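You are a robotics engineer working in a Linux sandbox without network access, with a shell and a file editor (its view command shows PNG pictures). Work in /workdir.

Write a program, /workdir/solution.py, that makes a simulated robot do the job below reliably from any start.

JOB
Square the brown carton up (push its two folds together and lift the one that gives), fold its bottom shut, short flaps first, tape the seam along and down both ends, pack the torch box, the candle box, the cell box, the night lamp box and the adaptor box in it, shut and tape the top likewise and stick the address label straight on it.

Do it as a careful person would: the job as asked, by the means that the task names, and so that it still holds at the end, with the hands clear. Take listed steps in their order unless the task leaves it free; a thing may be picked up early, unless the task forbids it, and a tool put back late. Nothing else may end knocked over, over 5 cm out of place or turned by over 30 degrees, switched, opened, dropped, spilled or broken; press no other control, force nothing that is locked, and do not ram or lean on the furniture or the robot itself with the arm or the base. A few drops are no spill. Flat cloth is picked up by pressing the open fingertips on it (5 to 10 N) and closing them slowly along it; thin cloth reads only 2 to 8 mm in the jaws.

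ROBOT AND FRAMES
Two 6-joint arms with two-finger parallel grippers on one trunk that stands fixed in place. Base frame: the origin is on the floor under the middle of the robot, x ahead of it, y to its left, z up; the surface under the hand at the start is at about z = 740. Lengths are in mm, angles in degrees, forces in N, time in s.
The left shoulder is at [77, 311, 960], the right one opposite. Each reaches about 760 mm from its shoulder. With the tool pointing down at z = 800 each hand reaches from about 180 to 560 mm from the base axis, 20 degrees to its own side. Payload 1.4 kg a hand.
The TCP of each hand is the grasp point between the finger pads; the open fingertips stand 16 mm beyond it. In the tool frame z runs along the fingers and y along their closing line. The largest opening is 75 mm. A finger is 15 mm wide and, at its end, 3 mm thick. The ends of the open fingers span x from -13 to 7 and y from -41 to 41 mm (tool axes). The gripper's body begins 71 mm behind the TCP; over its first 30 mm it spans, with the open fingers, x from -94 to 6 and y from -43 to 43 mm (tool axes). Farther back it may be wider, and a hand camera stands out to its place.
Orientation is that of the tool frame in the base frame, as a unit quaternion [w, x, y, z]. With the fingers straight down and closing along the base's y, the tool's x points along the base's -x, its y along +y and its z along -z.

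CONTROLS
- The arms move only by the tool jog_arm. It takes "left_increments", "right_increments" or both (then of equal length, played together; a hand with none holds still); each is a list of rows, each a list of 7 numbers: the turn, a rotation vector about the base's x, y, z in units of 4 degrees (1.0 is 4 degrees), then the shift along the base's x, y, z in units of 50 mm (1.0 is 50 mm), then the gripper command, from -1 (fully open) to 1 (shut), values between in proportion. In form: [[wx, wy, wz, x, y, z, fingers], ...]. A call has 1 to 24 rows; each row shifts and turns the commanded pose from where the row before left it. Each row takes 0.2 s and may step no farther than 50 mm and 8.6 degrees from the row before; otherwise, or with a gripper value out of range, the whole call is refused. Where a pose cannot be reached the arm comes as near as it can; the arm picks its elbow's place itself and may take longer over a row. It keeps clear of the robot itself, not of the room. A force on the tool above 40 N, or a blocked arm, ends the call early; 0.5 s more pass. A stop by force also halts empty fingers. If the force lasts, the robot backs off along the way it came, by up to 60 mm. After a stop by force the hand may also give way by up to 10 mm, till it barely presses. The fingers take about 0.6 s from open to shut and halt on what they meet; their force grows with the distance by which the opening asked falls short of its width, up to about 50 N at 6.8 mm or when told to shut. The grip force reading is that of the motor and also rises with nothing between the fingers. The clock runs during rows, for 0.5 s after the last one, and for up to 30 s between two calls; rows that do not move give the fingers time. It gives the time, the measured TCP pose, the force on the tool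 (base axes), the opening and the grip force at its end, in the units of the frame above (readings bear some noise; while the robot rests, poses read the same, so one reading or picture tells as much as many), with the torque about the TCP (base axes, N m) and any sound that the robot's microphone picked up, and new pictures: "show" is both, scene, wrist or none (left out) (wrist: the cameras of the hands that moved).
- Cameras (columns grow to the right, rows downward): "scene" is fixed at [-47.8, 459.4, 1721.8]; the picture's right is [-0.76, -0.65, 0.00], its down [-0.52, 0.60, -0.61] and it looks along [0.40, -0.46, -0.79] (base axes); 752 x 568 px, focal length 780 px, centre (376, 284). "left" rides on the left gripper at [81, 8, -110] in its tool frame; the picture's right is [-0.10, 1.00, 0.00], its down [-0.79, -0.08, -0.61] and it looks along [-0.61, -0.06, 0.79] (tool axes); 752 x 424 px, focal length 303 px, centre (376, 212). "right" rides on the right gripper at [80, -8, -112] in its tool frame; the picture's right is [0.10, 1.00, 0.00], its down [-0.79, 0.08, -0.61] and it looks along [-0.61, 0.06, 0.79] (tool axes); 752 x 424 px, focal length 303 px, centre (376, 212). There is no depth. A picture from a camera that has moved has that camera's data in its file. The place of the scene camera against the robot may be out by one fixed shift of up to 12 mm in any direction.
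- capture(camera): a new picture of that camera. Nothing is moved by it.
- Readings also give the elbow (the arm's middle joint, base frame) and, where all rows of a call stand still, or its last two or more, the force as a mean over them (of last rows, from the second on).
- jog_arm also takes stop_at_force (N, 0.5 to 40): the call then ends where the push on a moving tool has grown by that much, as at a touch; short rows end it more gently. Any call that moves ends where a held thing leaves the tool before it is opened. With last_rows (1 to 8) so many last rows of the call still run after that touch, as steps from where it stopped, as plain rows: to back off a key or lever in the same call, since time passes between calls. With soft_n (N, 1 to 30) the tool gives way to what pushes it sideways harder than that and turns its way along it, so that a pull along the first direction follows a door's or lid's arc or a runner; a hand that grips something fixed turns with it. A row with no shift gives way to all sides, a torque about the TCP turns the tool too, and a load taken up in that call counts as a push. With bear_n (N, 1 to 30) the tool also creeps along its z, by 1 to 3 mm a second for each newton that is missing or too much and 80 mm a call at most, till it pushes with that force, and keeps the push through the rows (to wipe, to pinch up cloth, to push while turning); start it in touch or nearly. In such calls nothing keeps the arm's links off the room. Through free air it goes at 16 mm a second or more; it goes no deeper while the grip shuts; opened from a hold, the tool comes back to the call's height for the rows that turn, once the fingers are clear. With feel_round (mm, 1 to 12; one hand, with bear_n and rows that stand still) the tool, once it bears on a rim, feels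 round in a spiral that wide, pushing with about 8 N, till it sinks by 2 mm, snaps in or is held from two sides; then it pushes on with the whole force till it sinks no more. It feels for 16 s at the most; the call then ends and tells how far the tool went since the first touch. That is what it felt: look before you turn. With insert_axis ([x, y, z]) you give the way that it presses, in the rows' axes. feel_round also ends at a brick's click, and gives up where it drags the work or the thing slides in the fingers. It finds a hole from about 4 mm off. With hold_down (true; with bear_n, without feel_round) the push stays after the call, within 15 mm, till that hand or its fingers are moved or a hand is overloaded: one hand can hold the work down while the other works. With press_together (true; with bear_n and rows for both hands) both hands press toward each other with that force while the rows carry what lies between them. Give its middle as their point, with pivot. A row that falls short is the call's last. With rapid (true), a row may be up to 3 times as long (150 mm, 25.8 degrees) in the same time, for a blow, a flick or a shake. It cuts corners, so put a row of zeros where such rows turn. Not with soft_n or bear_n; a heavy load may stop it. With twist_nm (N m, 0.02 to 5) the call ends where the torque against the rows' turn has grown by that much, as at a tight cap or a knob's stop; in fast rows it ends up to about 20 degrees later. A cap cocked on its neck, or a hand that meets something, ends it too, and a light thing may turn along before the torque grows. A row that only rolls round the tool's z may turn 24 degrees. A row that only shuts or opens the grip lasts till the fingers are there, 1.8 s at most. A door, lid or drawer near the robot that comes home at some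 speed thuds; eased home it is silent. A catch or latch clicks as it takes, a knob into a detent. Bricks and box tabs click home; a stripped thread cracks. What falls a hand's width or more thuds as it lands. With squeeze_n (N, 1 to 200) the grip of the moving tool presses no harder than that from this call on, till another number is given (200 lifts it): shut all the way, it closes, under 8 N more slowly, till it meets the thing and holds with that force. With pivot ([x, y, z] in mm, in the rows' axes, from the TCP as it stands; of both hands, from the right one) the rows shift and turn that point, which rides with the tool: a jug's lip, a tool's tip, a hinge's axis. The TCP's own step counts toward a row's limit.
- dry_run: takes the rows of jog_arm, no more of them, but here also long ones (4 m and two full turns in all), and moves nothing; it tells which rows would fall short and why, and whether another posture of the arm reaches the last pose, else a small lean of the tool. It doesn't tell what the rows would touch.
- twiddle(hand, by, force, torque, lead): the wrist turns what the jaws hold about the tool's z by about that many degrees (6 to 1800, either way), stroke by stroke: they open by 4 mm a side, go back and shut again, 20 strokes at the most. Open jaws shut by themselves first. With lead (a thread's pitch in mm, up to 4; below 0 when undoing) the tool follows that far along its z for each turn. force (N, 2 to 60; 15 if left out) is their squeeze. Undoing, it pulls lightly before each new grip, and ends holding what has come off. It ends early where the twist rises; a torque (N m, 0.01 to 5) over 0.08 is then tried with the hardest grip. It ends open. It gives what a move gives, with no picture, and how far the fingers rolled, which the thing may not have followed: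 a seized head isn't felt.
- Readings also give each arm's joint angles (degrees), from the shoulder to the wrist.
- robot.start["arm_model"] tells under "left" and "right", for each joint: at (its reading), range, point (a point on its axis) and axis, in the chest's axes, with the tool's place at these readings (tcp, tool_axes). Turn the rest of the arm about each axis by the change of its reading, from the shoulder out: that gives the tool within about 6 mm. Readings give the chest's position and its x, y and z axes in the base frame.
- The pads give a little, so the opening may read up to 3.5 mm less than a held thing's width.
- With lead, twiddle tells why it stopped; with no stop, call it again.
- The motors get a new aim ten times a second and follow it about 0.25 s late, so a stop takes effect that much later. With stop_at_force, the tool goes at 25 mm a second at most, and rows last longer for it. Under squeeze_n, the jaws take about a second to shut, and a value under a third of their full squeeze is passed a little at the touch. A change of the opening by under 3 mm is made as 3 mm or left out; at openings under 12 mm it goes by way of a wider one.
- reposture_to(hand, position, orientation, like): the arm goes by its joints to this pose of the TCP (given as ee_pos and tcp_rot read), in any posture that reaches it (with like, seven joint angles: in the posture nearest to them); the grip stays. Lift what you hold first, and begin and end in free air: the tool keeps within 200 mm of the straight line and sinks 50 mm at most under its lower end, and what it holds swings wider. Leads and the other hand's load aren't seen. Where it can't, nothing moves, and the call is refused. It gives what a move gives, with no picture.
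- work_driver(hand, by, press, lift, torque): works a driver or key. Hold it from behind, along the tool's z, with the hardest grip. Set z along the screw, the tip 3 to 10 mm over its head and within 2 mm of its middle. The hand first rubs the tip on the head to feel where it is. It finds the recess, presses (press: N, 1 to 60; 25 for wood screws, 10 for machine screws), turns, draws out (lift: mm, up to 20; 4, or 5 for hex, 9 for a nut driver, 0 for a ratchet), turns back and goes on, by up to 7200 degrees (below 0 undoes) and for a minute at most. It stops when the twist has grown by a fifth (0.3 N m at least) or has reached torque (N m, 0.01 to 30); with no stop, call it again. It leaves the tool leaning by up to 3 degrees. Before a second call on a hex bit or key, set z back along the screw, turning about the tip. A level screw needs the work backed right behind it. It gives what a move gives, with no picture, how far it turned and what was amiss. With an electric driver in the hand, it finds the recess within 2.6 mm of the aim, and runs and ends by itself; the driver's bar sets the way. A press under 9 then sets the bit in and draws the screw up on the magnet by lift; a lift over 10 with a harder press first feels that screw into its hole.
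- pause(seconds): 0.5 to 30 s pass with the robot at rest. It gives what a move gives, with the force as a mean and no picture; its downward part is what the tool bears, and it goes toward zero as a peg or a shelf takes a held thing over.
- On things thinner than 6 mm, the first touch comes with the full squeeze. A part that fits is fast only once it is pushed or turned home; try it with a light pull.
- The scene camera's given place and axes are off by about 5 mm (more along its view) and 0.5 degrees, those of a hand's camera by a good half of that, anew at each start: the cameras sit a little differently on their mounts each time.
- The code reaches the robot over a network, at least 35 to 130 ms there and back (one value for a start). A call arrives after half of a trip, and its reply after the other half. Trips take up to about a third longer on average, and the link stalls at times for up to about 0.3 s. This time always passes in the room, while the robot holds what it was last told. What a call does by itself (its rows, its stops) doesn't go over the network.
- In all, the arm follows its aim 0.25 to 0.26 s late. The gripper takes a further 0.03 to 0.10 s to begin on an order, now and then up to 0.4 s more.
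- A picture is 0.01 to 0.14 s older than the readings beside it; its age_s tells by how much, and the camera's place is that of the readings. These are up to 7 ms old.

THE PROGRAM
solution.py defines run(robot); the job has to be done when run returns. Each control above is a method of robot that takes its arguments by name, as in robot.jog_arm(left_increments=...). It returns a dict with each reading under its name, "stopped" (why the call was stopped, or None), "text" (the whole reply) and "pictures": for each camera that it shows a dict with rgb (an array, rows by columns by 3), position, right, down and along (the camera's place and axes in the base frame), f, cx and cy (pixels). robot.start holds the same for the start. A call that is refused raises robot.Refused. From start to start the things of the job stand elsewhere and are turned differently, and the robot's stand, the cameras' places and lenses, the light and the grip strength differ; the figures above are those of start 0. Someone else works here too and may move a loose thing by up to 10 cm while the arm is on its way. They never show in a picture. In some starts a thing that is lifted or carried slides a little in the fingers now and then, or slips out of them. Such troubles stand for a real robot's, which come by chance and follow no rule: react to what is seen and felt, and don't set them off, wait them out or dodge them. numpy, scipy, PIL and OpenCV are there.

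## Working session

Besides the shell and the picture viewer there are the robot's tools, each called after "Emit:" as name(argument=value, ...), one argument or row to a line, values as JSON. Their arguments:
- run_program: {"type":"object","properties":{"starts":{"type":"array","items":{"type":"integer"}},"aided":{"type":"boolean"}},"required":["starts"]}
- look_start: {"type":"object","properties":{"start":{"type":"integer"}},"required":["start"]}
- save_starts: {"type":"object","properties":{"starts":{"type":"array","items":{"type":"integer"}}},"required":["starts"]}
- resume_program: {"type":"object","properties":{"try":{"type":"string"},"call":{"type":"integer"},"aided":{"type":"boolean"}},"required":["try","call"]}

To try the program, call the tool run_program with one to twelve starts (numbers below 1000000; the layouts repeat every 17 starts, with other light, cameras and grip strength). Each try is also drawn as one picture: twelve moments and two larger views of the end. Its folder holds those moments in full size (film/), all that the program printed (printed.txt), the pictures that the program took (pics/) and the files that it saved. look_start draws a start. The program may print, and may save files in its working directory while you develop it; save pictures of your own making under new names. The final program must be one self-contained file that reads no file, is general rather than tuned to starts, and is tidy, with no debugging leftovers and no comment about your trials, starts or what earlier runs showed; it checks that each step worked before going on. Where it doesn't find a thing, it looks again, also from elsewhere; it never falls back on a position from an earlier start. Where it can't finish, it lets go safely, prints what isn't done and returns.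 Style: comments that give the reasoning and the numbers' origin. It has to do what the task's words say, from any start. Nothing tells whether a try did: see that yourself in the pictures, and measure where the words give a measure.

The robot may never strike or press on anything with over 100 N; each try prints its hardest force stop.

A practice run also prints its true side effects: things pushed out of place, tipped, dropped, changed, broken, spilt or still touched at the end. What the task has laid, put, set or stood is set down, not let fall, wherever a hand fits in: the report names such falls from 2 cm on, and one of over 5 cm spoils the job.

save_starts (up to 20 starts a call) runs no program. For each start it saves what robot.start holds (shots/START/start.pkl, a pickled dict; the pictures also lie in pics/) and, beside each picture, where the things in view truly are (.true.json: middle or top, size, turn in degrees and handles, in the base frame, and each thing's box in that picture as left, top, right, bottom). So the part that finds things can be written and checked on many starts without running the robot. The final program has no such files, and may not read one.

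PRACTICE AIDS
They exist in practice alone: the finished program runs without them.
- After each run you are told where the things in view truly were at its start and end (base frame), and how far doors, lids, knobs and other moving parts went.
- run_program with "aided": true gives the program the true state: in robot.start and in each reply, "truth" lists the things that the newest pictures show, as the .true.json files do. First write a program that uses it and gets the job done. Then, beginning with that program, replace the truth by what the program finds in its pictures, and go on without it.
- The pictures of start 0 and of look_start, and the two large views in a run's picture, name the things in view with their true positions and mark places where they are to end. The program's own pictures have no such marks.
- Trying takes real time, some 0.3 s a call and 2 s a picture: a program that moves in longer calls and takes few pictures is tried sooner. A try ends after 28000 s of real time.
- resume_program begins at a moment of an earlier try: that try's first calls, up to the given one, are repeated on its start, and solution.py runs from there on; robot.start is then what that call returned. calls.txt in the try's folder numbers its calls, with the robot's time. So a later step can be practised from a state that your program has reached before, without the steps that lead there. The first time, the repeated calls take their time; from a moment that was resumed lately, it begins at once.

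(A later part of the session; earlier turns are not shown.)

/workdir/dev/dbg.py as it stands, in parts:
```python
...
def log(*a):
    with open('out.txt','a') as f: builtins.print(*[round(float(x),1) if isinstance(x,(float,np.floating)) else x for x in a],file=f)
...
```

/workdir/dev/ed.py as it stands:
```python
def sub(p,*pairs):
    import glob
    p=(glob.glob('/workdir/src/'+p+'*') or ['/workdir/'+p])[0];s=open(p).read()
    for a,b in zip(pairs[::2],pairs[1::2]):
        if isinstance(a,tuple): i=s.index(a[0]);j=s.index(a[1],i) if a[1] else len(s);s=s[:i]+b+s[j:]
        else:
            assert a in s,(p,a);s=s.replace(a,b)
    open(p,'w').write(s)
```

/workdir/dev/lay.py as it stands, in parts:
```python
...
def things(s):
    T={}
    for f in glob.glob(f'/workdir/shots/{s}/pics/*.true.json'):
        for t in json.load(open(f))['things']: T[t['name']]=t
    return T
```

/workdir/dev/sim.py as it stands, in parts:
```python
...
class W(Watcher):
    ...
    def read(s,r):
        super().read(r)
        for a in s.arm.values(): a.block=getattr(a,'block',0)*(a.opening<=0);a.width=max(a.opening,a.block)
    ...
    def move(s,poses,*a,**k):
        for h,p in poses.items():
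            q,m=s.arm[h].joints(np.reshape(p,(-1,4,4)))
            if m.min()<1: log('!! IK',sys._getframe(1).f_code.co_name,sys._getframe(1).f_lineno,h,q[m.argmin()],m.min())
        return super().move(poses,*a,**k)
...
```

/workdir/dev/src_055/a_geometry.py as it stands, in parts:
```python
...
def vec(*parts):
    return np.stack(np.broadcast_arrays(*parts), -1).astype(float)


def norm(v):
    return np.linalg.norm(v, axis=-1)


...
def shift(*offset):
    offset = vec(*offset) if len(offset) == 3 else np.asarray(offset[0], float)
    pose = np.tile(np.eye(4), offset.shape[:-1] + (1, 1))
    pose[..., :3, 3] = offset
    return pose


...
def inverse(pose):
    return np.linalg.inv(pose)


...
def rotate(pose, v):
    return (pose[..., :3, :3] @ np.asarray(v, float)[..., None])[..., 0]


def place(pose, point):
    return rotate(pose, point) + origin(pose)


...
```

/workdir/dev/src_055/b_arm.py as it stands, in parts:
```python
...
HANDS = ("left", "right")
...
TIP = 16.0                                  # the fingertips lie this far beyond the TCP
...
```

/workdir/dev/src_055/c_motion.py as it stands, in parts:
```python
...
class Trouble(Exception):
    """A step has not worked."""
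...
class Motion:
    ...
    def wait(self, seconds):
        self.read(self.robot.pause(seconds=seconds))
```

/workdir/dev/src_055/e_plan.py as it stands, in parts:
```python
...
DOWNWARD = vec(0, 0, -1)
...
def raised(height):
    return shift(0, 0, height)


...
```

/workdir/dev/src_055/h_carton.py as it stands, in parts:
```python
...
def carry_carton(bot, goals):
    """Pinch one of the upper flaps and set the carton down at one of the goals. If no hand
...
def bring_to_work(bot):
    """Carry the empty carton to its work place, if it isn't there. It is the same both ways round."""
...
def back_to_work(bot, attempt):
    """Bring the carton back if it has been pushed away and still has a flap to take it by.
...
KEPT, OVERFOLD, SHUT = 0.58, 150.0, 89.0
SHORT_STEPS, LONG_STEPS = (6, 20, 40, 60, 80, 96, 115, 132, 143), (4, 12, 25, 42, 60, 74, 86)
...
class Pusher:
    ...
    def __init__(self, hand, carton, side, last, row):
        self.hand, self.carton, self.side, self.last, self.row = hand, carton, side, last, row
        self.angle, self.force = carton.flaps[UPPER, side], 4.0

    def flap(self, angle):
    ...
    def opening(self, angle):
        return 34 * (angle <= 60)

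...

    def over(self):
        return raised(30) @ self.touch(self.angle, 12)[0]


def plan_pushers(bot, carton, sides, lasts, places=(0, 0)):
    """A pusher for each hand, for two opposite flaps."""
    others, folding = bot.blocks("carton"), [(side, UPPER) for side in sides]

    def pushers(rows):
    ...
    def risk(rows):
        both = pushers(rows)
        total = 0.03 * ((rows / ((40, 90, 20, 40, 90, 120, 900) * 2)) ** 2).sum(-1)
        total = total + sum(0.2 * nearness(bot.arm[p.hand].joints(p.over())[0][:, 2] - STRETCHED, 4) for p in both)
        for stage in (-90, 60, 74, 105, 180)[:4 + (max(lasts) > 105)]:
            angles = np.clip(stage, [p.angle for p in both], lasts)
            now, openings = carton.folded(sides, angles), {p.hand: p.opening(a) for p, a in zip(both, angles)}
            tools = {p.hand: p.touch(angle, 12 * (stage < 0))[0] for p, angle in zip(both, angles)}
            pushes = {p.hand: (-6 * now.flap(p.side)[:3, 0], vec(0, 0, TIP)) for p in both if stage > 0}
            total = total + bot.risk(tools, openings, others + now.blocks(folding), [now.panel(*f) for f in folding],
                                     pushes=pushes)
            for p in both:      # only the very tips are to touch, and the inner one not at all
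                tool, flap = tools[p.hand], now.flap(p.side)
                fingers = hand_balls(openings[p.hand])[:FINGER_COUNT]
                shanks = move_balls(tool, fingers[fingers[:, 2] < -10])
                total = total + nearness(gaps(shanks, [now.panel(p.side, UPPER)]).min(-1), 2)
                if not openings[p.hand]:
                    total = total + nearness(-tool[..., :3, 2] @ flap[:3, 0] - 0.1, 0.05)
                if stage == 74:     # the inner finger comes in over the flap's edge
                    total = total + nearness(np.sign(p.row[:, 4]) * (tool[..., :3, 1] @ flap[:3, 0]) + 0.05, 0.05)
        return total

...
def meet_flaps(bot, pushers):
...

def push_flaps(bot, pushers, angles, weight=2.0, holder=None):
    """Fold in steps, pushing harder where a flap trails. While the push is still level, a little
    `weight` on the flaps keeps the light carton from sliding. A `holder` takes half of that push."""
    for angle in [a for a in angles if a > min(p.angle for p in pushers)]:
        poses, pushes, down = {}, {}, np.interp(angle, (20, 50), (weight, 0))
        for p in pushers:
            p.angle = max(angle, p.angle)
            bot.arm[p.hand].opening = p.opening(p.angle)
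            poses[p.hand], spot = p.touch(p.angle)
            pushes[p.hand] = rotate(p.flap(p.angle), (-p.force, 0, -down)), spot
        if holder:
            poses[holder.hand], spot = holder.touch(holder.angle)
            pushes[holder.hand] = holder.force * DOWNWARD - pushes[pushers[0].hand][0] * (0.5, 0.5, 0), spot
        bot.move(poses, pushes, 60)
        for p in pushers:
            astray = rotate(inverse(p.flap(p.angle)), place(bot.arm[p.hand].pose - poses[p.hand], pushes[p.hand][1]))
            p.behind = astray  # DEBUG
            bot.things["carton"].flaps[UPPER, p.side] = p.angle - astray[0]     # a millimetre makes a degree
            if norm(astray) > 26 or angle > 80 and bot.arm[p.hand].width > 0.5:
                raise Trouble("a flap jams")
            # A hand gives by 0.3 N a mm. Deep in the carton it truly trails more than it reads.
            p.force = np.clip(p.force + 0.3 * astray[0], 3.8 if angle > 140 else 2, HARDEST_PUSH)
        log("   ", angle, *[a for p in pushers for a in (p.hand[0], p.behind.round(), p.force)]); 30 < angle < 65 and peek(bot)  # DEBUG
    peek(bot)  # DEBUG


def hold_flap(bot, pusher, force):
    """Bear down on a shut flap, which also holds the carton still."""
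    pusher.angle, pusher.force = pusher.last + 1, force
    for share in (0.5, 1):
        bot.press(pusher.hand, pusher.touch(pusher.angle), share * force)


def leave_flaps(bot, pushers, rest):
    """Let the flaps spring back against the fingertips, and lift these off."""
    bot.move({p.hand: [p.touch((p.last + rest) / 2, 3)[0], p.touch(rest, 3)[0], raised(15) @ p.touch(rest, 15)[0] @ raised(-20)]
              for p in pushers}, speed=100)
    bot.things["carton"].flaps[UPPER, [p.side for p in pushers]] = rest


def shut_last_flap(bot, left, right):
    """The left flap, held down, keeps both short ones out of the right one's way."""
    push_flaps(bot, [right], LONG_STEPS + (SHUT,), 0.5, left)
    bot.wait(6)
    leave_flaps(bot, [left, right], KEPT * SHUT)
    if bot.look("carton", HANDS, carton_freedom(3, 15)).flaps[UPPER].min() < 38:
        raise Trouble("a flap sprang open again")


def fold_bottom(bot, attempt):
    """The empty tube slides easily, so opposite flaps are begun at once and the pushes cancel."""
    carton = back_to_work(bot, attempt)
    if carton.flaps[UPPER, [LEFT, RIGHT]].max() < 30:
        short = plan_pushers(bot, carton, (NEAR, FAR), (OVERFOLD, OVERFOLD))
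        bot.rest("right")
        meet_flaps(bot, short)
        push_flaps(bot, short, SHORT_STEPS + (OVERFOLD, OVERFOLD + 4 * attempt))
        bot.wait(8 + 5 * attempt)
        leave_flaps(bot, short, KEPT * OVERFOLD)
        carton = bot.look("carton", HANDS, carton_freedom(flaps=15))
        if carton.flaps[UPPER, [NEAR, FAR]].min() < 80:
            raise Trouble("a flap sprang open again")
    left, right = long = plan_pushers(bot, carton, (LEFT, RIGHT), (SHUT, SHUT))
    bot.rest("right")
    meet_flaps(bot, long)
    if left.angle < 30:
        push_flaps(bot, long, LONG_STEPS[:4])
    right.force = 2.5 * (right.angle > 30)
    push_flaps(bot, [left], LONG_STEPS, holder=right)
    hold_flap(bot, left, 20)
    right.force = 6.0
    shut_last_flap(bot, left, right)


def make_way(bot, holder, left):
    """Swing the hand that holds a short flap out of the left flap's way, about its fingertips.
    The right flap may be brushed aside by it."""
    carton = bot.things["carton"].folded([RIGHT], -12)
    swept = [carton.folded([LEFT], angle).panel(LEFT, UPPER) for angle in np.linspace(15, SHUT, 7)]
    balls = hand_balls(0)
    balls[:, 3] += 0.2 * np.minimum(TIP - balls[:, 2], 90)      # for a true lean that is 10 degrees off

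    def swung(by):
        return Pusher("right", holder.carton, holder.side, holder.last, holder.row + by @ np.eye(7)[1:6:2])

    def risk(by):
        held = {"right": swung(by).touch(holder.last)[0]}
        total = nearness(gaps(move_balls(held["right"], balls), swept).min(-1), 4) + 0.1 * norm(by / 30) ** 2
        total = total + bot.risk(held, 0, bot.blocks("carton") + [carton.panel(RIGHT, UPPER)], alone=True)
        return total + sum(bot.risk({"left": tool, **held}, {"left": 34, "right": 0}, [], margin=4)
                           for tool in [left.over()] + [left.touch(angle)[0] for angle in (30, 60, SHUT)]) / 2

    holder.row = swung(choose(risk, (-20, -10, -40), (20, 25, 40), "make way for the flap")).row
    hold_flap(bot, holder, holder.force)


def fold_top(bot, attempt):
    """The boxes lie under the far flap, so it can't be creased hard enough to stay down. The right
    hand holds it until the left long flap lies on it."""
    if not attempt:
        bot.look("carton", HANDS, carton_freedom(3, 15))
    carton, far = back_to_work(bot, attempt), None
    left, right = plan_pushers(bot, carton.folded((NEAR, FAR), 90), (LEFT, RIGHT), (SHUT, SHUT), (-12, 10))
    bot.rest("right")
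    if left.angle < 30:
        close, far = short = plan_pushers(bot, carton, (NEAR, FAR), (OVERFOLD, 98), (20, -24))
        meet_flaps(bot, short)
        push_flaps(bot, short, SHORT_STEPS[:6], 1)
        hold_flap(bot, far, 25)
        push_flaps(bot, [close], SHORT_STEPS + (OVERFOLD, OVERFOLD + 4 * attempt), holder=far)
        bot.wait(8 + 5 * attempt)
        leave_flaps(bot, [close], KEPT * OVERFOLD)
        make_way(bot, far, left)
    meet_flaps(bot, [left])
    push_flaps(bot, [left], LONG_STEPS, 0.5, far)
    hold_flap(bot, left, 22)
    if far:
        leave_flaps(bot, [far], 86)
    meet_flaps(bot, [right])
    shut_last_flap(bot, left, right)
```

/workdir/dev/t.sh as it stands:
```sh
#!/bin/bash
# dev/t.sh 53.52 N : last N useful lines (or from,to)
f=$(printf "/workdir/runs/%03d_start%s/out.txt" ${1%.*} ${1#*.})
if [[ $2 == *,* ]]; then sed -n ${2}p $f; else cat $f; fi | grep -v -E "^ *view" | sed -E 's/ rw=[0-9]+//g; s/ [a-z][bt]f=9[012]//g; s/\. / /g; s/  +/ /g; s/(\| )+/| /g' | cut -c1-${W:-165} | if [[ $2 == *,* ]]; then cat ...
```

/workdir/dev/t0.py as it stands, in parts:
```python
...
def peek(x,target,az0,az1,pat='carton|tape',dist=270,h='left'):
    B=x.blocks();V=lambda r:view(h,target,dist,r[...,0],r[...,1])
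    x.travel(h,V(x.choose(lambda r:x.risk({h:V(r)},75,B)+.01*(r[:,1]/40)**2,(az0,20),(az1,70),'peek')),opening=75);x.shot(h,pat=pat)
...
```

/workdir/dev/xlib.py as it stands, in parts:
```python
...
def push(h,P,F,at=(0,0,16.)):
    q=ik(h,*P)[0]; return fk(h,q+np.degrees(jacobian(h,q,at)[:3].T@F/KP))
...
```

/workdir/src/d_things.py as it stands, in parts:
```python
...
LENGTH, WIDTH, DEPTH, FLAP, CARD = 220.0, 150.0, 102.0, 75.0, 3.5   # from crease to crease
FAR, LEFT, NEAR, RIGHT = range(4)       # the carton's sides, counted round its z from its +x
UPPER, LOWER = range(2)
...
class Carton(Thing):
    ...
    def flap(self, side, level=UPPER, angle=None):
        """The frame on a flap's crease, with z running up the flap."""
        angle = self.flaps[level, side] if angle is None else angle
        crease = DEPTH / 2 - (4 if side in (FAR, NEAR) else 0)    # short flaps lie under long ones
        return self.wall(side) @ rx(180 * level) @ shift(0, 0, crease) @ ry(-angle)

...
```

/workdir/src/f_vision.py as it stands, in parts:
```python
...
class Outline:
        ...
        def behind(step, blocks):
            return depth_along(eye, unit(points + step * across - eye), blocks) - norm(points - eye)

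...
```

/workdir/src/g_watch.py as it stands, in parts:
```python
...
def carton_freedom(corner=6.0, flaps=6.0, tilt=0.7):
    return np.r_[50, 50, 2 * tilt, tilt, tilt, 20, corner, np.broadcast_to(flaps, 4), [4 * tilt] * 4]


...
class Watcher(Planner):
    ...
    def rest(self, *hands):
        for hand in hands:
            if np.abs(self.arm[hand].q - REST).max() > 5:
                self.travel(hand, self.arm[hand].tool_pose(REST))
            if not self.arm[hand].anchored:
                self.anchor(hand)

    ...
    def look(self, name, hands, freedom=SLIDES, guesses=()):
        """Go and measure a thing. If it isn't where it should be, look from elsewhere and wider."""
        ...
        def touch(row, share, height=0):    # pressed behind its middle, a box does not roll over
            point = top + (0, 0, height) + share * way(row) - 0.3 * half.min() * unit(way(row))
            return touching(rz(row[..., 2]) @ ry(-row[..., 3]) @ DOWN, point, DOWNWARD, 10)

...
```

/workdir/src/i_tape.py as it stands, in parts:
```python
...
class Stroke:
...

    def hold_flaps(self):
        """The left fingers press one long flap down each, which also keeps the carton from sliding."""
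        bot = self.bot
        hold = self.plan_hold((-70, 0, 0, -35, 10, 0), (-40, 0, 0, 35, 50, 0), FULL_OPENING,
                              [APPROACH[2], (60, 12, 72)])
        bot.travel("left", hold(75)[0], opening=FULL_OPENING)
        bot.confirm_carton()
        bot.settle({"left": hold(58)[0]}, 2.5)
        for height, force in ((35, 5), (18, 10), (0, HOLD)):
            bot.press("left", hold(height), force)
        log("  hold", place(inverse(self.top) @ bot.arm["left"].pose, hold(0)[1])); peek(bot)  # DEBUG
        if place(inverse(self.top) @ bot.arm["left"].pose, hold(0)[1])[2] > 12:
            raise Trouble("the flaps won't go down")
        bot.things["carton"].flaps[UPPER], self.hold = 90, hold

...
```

```bash
cd /workdir; sed -n '/^def carry_carton/,/^class Pusher/p' src/h_carton.py
```

```text
def carry_carton(bot, goals):
    """Pinch one of the upper flaps and set the carton down at one of the goals. If no hand
    can turn a lying carton that far, it is stood up where it is."""
    carton, others = bot.things["carton"], bot.blocks("carton")
    shape = carton.but(pose=np.eye(4))
    rim = fill(shape.blocks(), 110)

    def way(goal, row, share):
        lift = row[..., 3] * min(1, 8 * share, 8 - 8 * share)
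        return raised(lift) @ grounded(carton, between(carton.pose, goal, share))

    def pinch(side, row, out=0, slant=0):
        return (shape.flap(side) @ shift(CARD / 2, row[..., 0], FLAP - 10) @ ry(slant) @ raised(out) @ rx(row[..., 1])
                @ rz(90 + 180 * np.round(row[..., 2])) @ DOWN)

    def risk(hand, side, goal, rows):
        total = 0.02 * ((rows / (100, 60, 100, 50, 15)) ** 2).sum(-1)
        for share, out in ((0, 42), (0, 0), (0.2, 0), (0.45, 0), (0.8, 0), (1, 0), (1, 42)):
            at = carton.but(pose=way(goal, rows, share))
            tool = at.pose @ pinch(side, rows, out, rows[:, 4] * (share == 0))
            total = total + 0.5 * bot.risk({hand: tool}, 36 * (share in (0, 1)), others + at.blocks([(side, UPPER)]),
                                           [at.panel(side, UPPER)], alone=True)
            if 0 < share < 1:
                total = total + nearness(gaps(move_balls(at.pose, rim), others + BODY).min(-1), 5)
        return total

    bounds = (-65, -70, 0, 14, 0), (65, 70, 1, 100, 22)
    heights = np.array([origin(carton.flap(side))[2] for side in range(4)])
    options = [(0, goal) for goal in goals]
    if abs(carton.pose[2, 2]) < 0.5:
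        hinge = unit(np.cross(carton.pose[:3, 2], goals[0][:3, 2]))
        options.append((0.7, Thing(carton.pose, []).varied(np.r_[0, 0, 0, 90 * hinge]).pose))
    _, hand, side, goal = min(((cost + least(partial(risk, hand, side, goal), *bounds, 120, 3)[0], hand, side, goal)
                               for cost, goal in options for hand in HANDS
                               for side in np.flatnonzero(heights > heights.max() - 20)), key=lambda o: o[0])
    row = choose(partial(risk, hand, side, goal), *bounds, "carry the carton")
    log("  by", hand, side)  # DEBUG
    bot.rest(OTHER[hand])
    bot.travel(hand, carton.pose @ pinch(side, row, 45, row[4]), opening=45)
    bot.confirm_carton()
    bot.settle({hand: carton.pose @ pinch(side, row, 0, row[4])}, 3)
    if bot.fingers(hand, 0) < 0.5:
        raise Trouble("the flap was missed")
    try:
        bot.move({hand: [way(goal, row, share) @ pinch(side, row) for share in np.linspace(0.2, 0.88, 7)]}, speed=120)
        bot.move({hand: raised(8) @ way(goal, row, 1) @ pinch(side, row)}, learn=0.9)
        bot.move({hand: raised(-2) @ way(goal, row, 1) @ pinch(side, row)}, speed=40)
    except Trouble:
        carton.pose = min(carton.pose, grounded(carton, goal),
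                          key=lambda pose: norm(origin(pose @ pinch(side, row) - bot.arm[hand].pose)))
        raise
    bot.fingers(hand, 36)
    carton.pose = grounded(carton, goal)
    bot.relax(hand)
    bot.move({hand: carton.pose @ pinch(side, row, 48)}, speed=150)


def tip_over(bot):
    """Lay the carton on its far wall. A finger of each hand presses on a long wall; between these
    two points the carton swings as they lift its near end over the far one."""
    carton, others = bot.things["carton"], bot.blocks("carton")
    start, foot = carton.pose, shift(LENGTH / 2, 0, LEDGE)

    def way(angle, lift=0):
        return raised(lift) @ start @ shift(-TIP_BACK * min(angle / 65, 1), 0, 0) @ foot @ ry(angle) @ inverse(foot)

    def touch(hand, row, angle, lift=0, out=0):
        side, flipped = -MIRROR[hand], np.round(row[..., 3])
        spot = vec(0, side * (1 - 2 * flipped) * FULL_OPENING / 2, TIP)     # the outer finger's pad
        attitude = (shift(-origin(start)) @ start @ ry(row[..., 0] + row[..., 2] * angle / 90)
                    @ rx(-side * row[..., 1]) @ rz(180 * flipped) @ DOWN)
        point = place(way(angle, lift), (20 - LENGTH / 2, side * (WIDTH / 2 + CARD + out), 15))
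        return shift(point) @ attitude @ shift(-spot), spot

    def risk(rows):
        total = 0.1 * ((rows[:, [1, 5]] / 30) ** 2 + (rows[:, [2, 6]] / 90 - 1) ** 2).mean(-1)
        for angle in (0, 45, 90):
            tools = {hand: touch(hand, r, angle, 0, 12)[0] for hand, r in zip(HANDS, np.split(rows, 2, -1))}
            total = total + 0.5 * bot.risk(tools, FULL_OPENING, others + carton.but(pose=way(angle)).blocks())
        return total

    rows = choose(risk, (-80, 10, 0, 0) * 2, (0, 45, 90, 1) * 2, "turn the carton over", 900, 14)
    rows = dict(zip(HANDS, np.split(rows, 2)))

    def poses(*steps):
        return {hand: [touch(hand, row, *step)[0] for step in steps] for hand, row in rows.items()}

    bot.rest("right")
    for hand, (pose,) in poses((0, 30, 20)).items():
        bot.travel(hand, pose, opening=FULL_OPENING)
    bot.confirm_carton()
    bot.settle({hand: pose for hand, (pose,) in poses((0, 0, 10)).items()}, 2.5)
    # The pads bear the carton's 1.1 N at a squeeze of 4 N; under more the soft wrists buckle.
    for steps, borne, speed in (([(0, 0)], 0, 40), ([(10, 0), (20, 0)], 0.3, 40),
                                ([(35, 5), (50, 10), (65, 10)], 0.5, 80), ([(75, 0), (90, -3)], 0, 50)):
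        bot.move(poses(*steps), {hand: (rotate(start, (0, 4 * MIRROR[hand], borne)), touch(hand, row, 0)[1])
                                 for hand, row in rows.items()}, speed)
    bot.move(poses((90, 0, 15), (90, 0, 28)))
    bot.things["carton"] = carton.but(pose=way(90))
    if bot.look("carton", HANDS, carton_freedom(3, 2), [carton]).pose[2, 2] > 0.5:
        raise Trouble("the carton did not tip over")


def bring_to_work(bot):
    """Carry the empty carton to its work place, if it isn't there. It is the same both ways round."""
    for _ in range(3):
        carton = bot.things["carton"]
        if carton.pose[2, 2] > 0.5 and carton.pose[0, 0] - 0.6 * carton.pose[1, 0] < 0:
            carton.pose, carton.flaps = carton.pose @ rz(180), np.roll(carton.flaps, 2, 1)
        goal = bot.work_pose = cleared_place(bot, carton.but(pose=np.eye(4)))
        if carton.away_from(carton.but(pose=goal)) < 35:
            return
        carry_carton(bot, [goal, goal @ rz(180)])
        bot.look("carton", HANDS, carton_freedom())
    raise Trouble("the carton does not stand in its place")


def back_to_work(bot, attempt):
    """Bring the carton back if it has been pushed away and still has a flap to take it by.
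    After two attempts, the work goes on where it stands."""
    carton = bot.look("carton", HANDS, carton_freedom(3, 15)) if attempt else bot.things["carton"]
    if attempt < 2 and carton.away_from(carton.but(pose=bot.work_pose)) > 60 and carton.flaps[UPPER].min() < 70:
        carry_carton(bot, [bot.work_pose])
        return bot.look("carton", HANDS, carton_freedom(3, 15))
    return carton


def stand_up(bot, attempt):
    if attempt:
        bot.look("carton", HANDS, carton_freedom())
    bring_to_work(bot)


def turn_over(bot, attempt):
    if bot.look("carton", HANDS, carton_freedom(3, 2)).flaps[UPPER].min() > 45:
        if bot.things["carton"].pose[2, 2] > 0.5:
            tip_over(bot)
        carton = bot.things["carton"]       # from here on its top flaps are the upper ones
        bot.things["carton"] = carton.but(pose=carton.pose @ ry(180), corner=180 - carton.corner,
                                          flaps=np.repeat([[0.0], [90.0]], 4, 1))
    bring_to_work(bot)


# ---------------------------------------------------------------------------------------------
# Folding flaps. A crease that is held for some seconds keeps 0.6 of its bend. A long flap jams
# on a short one that stands up by more than a few degrees.
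# ---------------------------------------------------------------------------------------------

KEPT, OVERFOLD, SHUT = 0.58, 150.0, 89.0
SHORT_STEPS, LONG_STEPS = (6, 20, 40, 60, 80, 96, 115, 132, 143), (4, 12, 25, 42, 60, 74, 86)
HARDEST_PUSH = 10.0     # newtons; a free flap gives to less


class Pusher:
```

```bash
cd /workdir; cp -r src dev/src_060; grep -n "SHORT_STEPS\|LONG_STEPS\|\.force\b" src/*.py | grep -v "^src/h_carton\|c_motion"; python - <<'E'
exec(open('/workdir/dev/ed.py').read())
sub('h_',
('SHORT_STEPS, LONG_STEPS =','class Pusher'),
'''FOLDING_STEPS = 5, 12, 20, 30, 42, 60, 76, 86, 96, 115, 132, 143
FORK = 34.0             # the opening with which the fingers straddle a flap


def resistance(side, angle):
    """The newtons at the fingertips that a crease takes. It is as strong as it is long."""
    return np.interp(angle, (0, 12, 25, 60, 80), (1.5, 4.3, 6.3, 6.3, 5.2)) * (1 if side in (LEFT, RIGHT) else 0.72)


''',
'''        self.angle, self.force = carton.flaps[UPPER, side], 4.0
''','''        self.angle = carton.flaps[UPPER, side]
        self.extra = 0.0        # the push that this flap has needed beyond its usual resistance
        self.bearing = 0.0      # the weight that the hand puts on it while it holds it
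''',
'return 34 * (angle <= 60)','return FORK * (angle <= 60)',
'''    def over(self):
        return raised(30) @ self.touch(self.angle, 12)[0]
''','''    def over(self):
        return raised(30) @ self.touch(self.angle, 12)[0]

    def hook(self, angle, inside=0):
        """The inner finger's pad against the flap's edge."""
        first, spot = self.touch(0)[0], vec(0, np.sign(self.row[4]) * FORK / 2, TIP - 14)
        return shift(place(self.flap(angle), (-inside, self.row[6], FLAP)) - place(first, spot)) @ first, spot
''',
'for stage in (-90, 60, 74, 105, 180)','for stage in (-90, 60, 76, 105, 180)',
'if stage == 74: ','if stage == 76: ',
('def push_flaps','def hold_flap'),
'''def push_step(bot, pushers, angle, holder):
    """Push the flaps to this angle; gives how far the worst one trails. A `holder` takes half of the level push."""
    poses, pushes, trailing = {}, {}, []
    for p in pushers:
        p.angle = max(angle, p.angle)
        bot.arm[p.hand].opening = p.opening(p.angle)
        poses[p.hand], spot = p.touch(p.angle)
        pushes[p.hand] = -(resistance(p.side, p.angle) + p.extra) * p.flap(p.angle)[:3, 0], spot
    if holder:
        poses[holder.hand], spot = holder.touch(holder.angle)
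        pushes[holder.hand] = holder.bearing * DOWNWARD - pushes[pushers[0].hand][0] * (0.5, 0.5, 0), spot
    bot.move(poses, pushes, 60)
    for p in pushers:
        astray = rotate(inverse(p.flap(p.angle)), place(bot.arm[p.hand].pose - poses[p.hand], pushes[p.hand][1]))
        p.behind = astray  # DEBUG
        trailing.append(astray[0])
        bot.things["carton"].flaps[UPPER, p.side] = p.angle - astray[0]     # a millimetre makes a degree
        if norm(astray) > 26 or angle > 80 and bot.arm[p.hand].width > 0.5:
            raise Trouble("a flap jams")
        # A hand gives by 0.2 N a mm. Deep in the carton it truly trails more than it reads.
        p.extra = np.clip(p.extra + 0.2 * astray[0], 0 if angle > 140 else -1.8, 4)
    log("   ", angle, *[a for p in pushers for a in (p.hand[0], p.behind.round(), round(p.extra, 1))])  # DEBUG
    return max(trailing)


def push_flaps(bot, pushers, last, holder=None):
    """Fold in short steps, and let a trailing flap catch up before going on: a fingertip that
    is held back swings down the flap, where it has less leverage still."""
    for angle in [a for a in FOLDING_STEPS if min(p.angle for p in pushers) < a < last] + [last, last]:
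        for _ in range(3):
            if push_step(bot, pushers, angle, holder) < 8:
                break
        40 < angle < 65 and peek(bot)  # DEBUG
    peek(bot)  # DEBUG


def spread_flaps(bot, sides, most):
    """Draw two opposite flaps apart if one leans in by more than `most`. They keep a third of the bend."""
    for angle in (-22, -32):
        carton = bot.things["carton"]
        if carton.flaps[UPPER, sides].max() <= most or carton.flaps[UPPER].max() > 30:
            break
        pushers = plan_pushers(bot, carton, sides, (SHUT, SHUT))
        bot.rest("right")
        meet_flaps(bot, pushers)
        bot.move({p.hand: p.hook(p.angle, 10)[0] for p in pushers})
        for stage in (angle / 2, angle):
            bot.move({p.hand: p.hook(stage)[0] for p in pushers},
                     {p.hand: (0.8 * resistance(p.side, -stage) * p.flap(stage)[:3, 0], p.hook(stage)[1]) for p in pushers}, 60)
        bot.wait(2)
        peek(bot)  # DEBUG
        bot.move({p.hand: [p.hook(angle / 3, 12)[0], raised(35) @ p.hook(angle / 3, 12)[0]] for p in pushers})
        carton.flaps[UPPER, sides] = angle / 4
        bot.look("carton", HANDS, carton_freedom(3, 15))


''',
'pusher.angle, pusher.force = pusher.last + 1, force','pusher.angle, pusher.bearing = pusher.last + 1, force',
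'push_flaps(bot, [right], LONG_STEPS + (SHUT,), 0.5, left)','push_flaps(bot, [right], SHUT, left)',
('def fold_bottom','def make_way'),
'''def fold_bottom(bot, attempt):
    """The empty tube slides easily, so opposite flaps are begun at once and the pushes cancel."""
    back_to_work(bot, attempt)
    spread_flaps(bot, [LEFT, RIGHT], 3)
    carton = bot.things["carton"]
    if carton.flaps[UPPER, [LEFT, RIGHT]].max() < 30:
        short = plan_pushers(bot, carton, (NEAR, FAR), (OVERFOLD, OVERFOLD))
        bot.rest("right")
        meet_flaps(bot, short)
        push_flaps(bot, short, OVERFOLD + 4 * attempt)
        bot.wait(8 + 5 * attempt)
        leave_flaps(bot, short, KEPT * OVERFOLD)
        carton = bot.look("carton", HANDS, carton_freedom(flaps=15))
        if carton.flaps[UPPER, [NEAR, FAR]].min() < 80:
            raise Trouble("a flap sprang open again")
    left, right = long = plan_pushers(bot, carton, (LEFT, RIGHT), (SHUT, SHUT))
    bot.rest("right")
    meet_flaps(bot, long)
    if left.angle < 35:
        push_flaps(bot, long, 42)
        right.bearing = 2.5
        push_flaps(bot, [left], 60, right)
        right.angle, right.bearing = right.angle - 12, 0    # it springs back by that much
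    push_flaps(bot, [left], 86, right)
    hold_flap(bot, left, 20)
    shut_last_flap(bot, left, right)


''',
'hold_flap(bot, holder, holder.force)','hold_flap(bot, holder, holder.bearing)',
'{"left": 34, "right": 0}','{"left": FORK, "right": 0}',
'''    carton, far = back_to_work(bot, attempt), None
''','''    back_to_work(bot, attempt)
    spread_flaps(bot, [LEFT, RIGHT], 3 - 2 * min(attempt, 1))
    carton, far = bot.things["carton"], None
''',
'push_flaps(bot, short, SHORT_STEPS[:6], 1)','push_flaps(bot, short, 96)',
'push_flaps(bot, [close], SHORT_STEPS + (OVERFOLD, OVERFOLD + 4 * attempt), holder=far)','push_flaps(bot, [close], OVERFOLD + 4 * attempt, far)',
'push_flaps(bot, [left], LONG_STEPS, 0.5, far)','push_flaps(bot, [left], 86, far)',
'''                                          flaps=np.repeat([[0.0], [90.0]], 4, 1))
    bring_to_work(bot)
''','''                                          flaps=np.repeat([[0.0], [90.0]], 4, 1))
    bring_to_work(bot)
    spread_flaps(bot, [LEFT, RIGHT], 3)     # the boxes have to pass between them
    spread_flaps(bot, [NEAR, FAR], 6)
''',
'''        carry_carton(bot, [bot.work_pose])
        return bot.look("carton", HANDS, carton_freedom(3, 15))
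    return carton
''','''        carry_carton(bot, [bot.work_pose])
        bot.look("carton", HANDS, carton_freedom(3, 15))
''',
'''# Folding flaps. A crease that is held for some seconds keeps 0.6 of its bend. A long flap jams
# on a short one that stands up by more than a few degrees.''','''# Folding flaps. A crease that is held for some seconds keeps 0.6 of its bend. A long flap jams
# on a short one that stands up by more than a few degrees, a short one on a long one that leans in.''',
)
E
grep -n "back_to_work" src/*.py
dev/t.sh 60.69 1,400 | awk '/== 3 /{p=1} p' | grep -v "^ *why" | head -70
```

```text
src/h_carton.py:415:def back_to_work(bot, attempt):
src/h_carton.py:621:    back_to_work(bot, attempt)
src/h_carton.py:674:    back_to_work(bot, attempt)
src/i_tape.py:294:    back_to_work(bot, attempt)
src/j_pack.py:133:    back_to_work(bot, attempt)
== 3 taping its bottom call 338 t=579 cpu=112
 see #341 gun 0.98 [ 257 -418 769.] 5.4 err [-5 -2 -0.] 0.3 tilt 0
 plan move the gun [ 30.2 1.1 -0.3 273.4 -223.9 -65.9] risk 0.15
 see #344 gun 0.95 [ 256 -417 769.] 5.4 err [-7 -1 -0.] 0.3 tilt 0
 see #358 gun 0.98 [ 275 -223 769.] -65.7 err [-4 -1 0.] 0.1 tilt 0
 see #361 gun 0.90 [ 274 -223 769.] -65.5 err [-5 -1 0.] 0.3 tilt 0
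 see #367 carton 0.94 [448 77 864.] -40.0 c 90.0 [88 51 90 51.] err [ 2 -1 -2.] | [396, 19, 866] yaw -40.0 tilt 90 bbf=53 btf=8 fbf=53 lbf=88 lw=90
 held gun [2 0.6 1.1] [ 0.3 0.5 -0.8] 3.8
 see #371 gun 0.74 [ 572 -24 1219.] -48.2 err [ 1 -6 4.] 4.7 tilt 89
 see #371 gun 0.70 [ 572 -26 1221.] -44.0 err [ 0 -6 6.] 8.8 tilt 89
 (150.5, 0, 85) [152.8 -0.9 1.8] -0.1 
 plan hold the carton [-70 0 0 -0.9 27.3 0 ] risk 0.01
 see #376 carton 0.95 [446 79 866.] -40.0 c 90.4 [88 50 89 51.] err [-0 0 -1.] | [396, 19, 866] yaw -40.0 tilt 90 bbf=53 btf=8 fbf=53 lbf=88 lw=90
 hold [-83 -1.6 -4.3]
 #381 [396, 19, 866] yaw -40.0 tilt 90 btf=8 lw=90
 (137.5, -47, 85) [138.4 -0.3 -47.7] 0.1 
 (121.5, -47, 85) [120.7 -0.3 -50.5] -0.2 
 (121.5, -26, 85) [121.4 -2.2 -36.4] -0.9 rip
 (121.5, -5, 85) [120.8 -1.7 -14.2] -1.0 
 (104, 18, 75) [106.1 3.3 20.6] 0.5 
 (104, 12.0, 72) [95.2 7.6 16.1] 1.1 rip
 (80, 12.0, 72) [80.5 3.4 16.1] 0.7 rip
 (60, 12.0, 72) [60.1 2.9 16.3] 0.6 rip
 #390 [397, 20, 866] yaw -40.0 tilt 90 btf=8 ftf=-2 lw=90
 truth tilt 90
 plan hold the carton [-20 55 22.3 0 45 -5.6] risk 0.59
 (20, 12.0, 62) [17.9 4.8 16.5] 0.9 rip
 (-25, 12.0, 55) [-24.1 2.9 16.1] 0.6 rip, rip
 (-60, 12.0, 55) [-59.7 4 16.2] 0.7 rip
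 >> 399 the left forearm leant on something, up to 7 N
 (-85, 12.0, 50) [-66.4 -1.3 17.8] 2.5 
 >> 400 the left forearm leant on something, up to 13 N
 (-103, 12.0, 45) [-141.8 -9.6 -37.7] -4.9 rip
 #401 [407, 32, 866] yaw -40.0 tilt 91 btf=8 ftf=-4 lw=90
 truth tilt 86
 >> 402 right hand out of reach, approached as far as the arm can: row 2 (row 2: the arm would meet the other arm; short by 11.0 mm and 2.0 degrees)
 (-137.5, -22, 45) [-136.2 -41.9 -79.8] -13.0 snap
 >> 405 stopped in row 8 (left hand): the arm was blocked (hand on something outside); the commanded pose is now the measured one
!! TROUBLE stopped in row 8 (left hand): the arm was blocked (hand on something outside); the commanded pose is now the measured one
 #408 [400, 16, 866] yaw -39.0 tilt 90 btf=8 lw=90
 see #427 carton 0.94 [451 75 865.] -39.3 c 89.4 [90 89 90 88.] err [-1 0 -2.] | [401, 16, 866] yaw -39.0 tilt 90 btf=8 lw=90
 see #430 gun 0.97 [ 274 -228 769.] -65.5 err [-4 -2 0.] -0.7 tilt 0
 see #433 gun 0.90 [ 273 -227 769.] -65.3 err [-5 -0 0.] -0.5 tilt 0
 see #439 carton 0.94 [449 75 865.] -39.4 c 89.9 [90 88 90 88.] err [-2 -1 -1.] | [401, 16, 866] yaw -39.0 tilt 90 btf=8 lw=90
 held gun [1.9 0 0.5] [-0.1 0.1 -0.8] 3.7
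 see #443 gun 0.73 [ 574 -28 1224.] -36.3 err [ 0 -4 4.] 1.6 tilt 90
 see #443 gun 0.72 [ 573 -29 1226.] -34.3 err [-1 -4 6.] 3.5 tilt 90
 (150.5, 0, 85) [149.3 -1.1 -2.5] -0.5 
 plan hold the carton [-70 0 0 -1.8 27.4 0 ] risk 0.01
 see #448 carton 0.91 [449 76 866.] -39.5 c 90.2 [90 88 90 88.] err [-2 0 -0.] | [401, 16, 866] yaw -39.0 tilt 90 btf=8 lw=90
 hold [-95.9 -4 -4.2]
 #453 [401, 17, 866] yaw -39.0 tilt 90 btf=8 lw=90
 (137.5, -47, 85) [140 -1 -46.8] -0.1 
 (121.5, -47, 85) [121.9 -1.4 -52.4] -0.5 
 (121.5, -26, 85) [122 -1.5 -36.3] -0.6 rip
 (121.5, -5, 85) [122.1 -1.1 -13.1] -0.7 
 (104, 18, 75) [106.2 4.3 20.9] 0.8 
 (104, 12.0, 72) [94.7 8.1 15.7] 1.3 rip
 (80, 12.0, 72) [81.7 4.3 16.1] 1.1 rip
 (60, 12.0, 72) [59.4 4.4 15.8] 1.0 rip
 #462 [403, 18, 866] yaw -39.0 tilt 90 btf=8 ftf=-2 lw=90
 truth tilt 91
 plan hold the carton [-20 55 23.3 0 45 -6.5] risk 0.59
 (20, 12.0, 62) [15.6 4.6 16 ] 1.0 rip, rip
 (-25, 12.0, 55) [-23.3 2.4 14.9] 0.7 rip
 (-60, 12.0, 55) [-60.4 2.6 15.5] 0.7 rip
 >> 471 the left forearm leant on something, up to 6 N
 (-85, 12.0, 50) [-75.4 0.9 16.3] 1.8 
 >> 472 the left forearm leant on something, up to 12 N
 (-103, 12.0, 45) [-126 1.4 -1.9] -0.8 rip
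```

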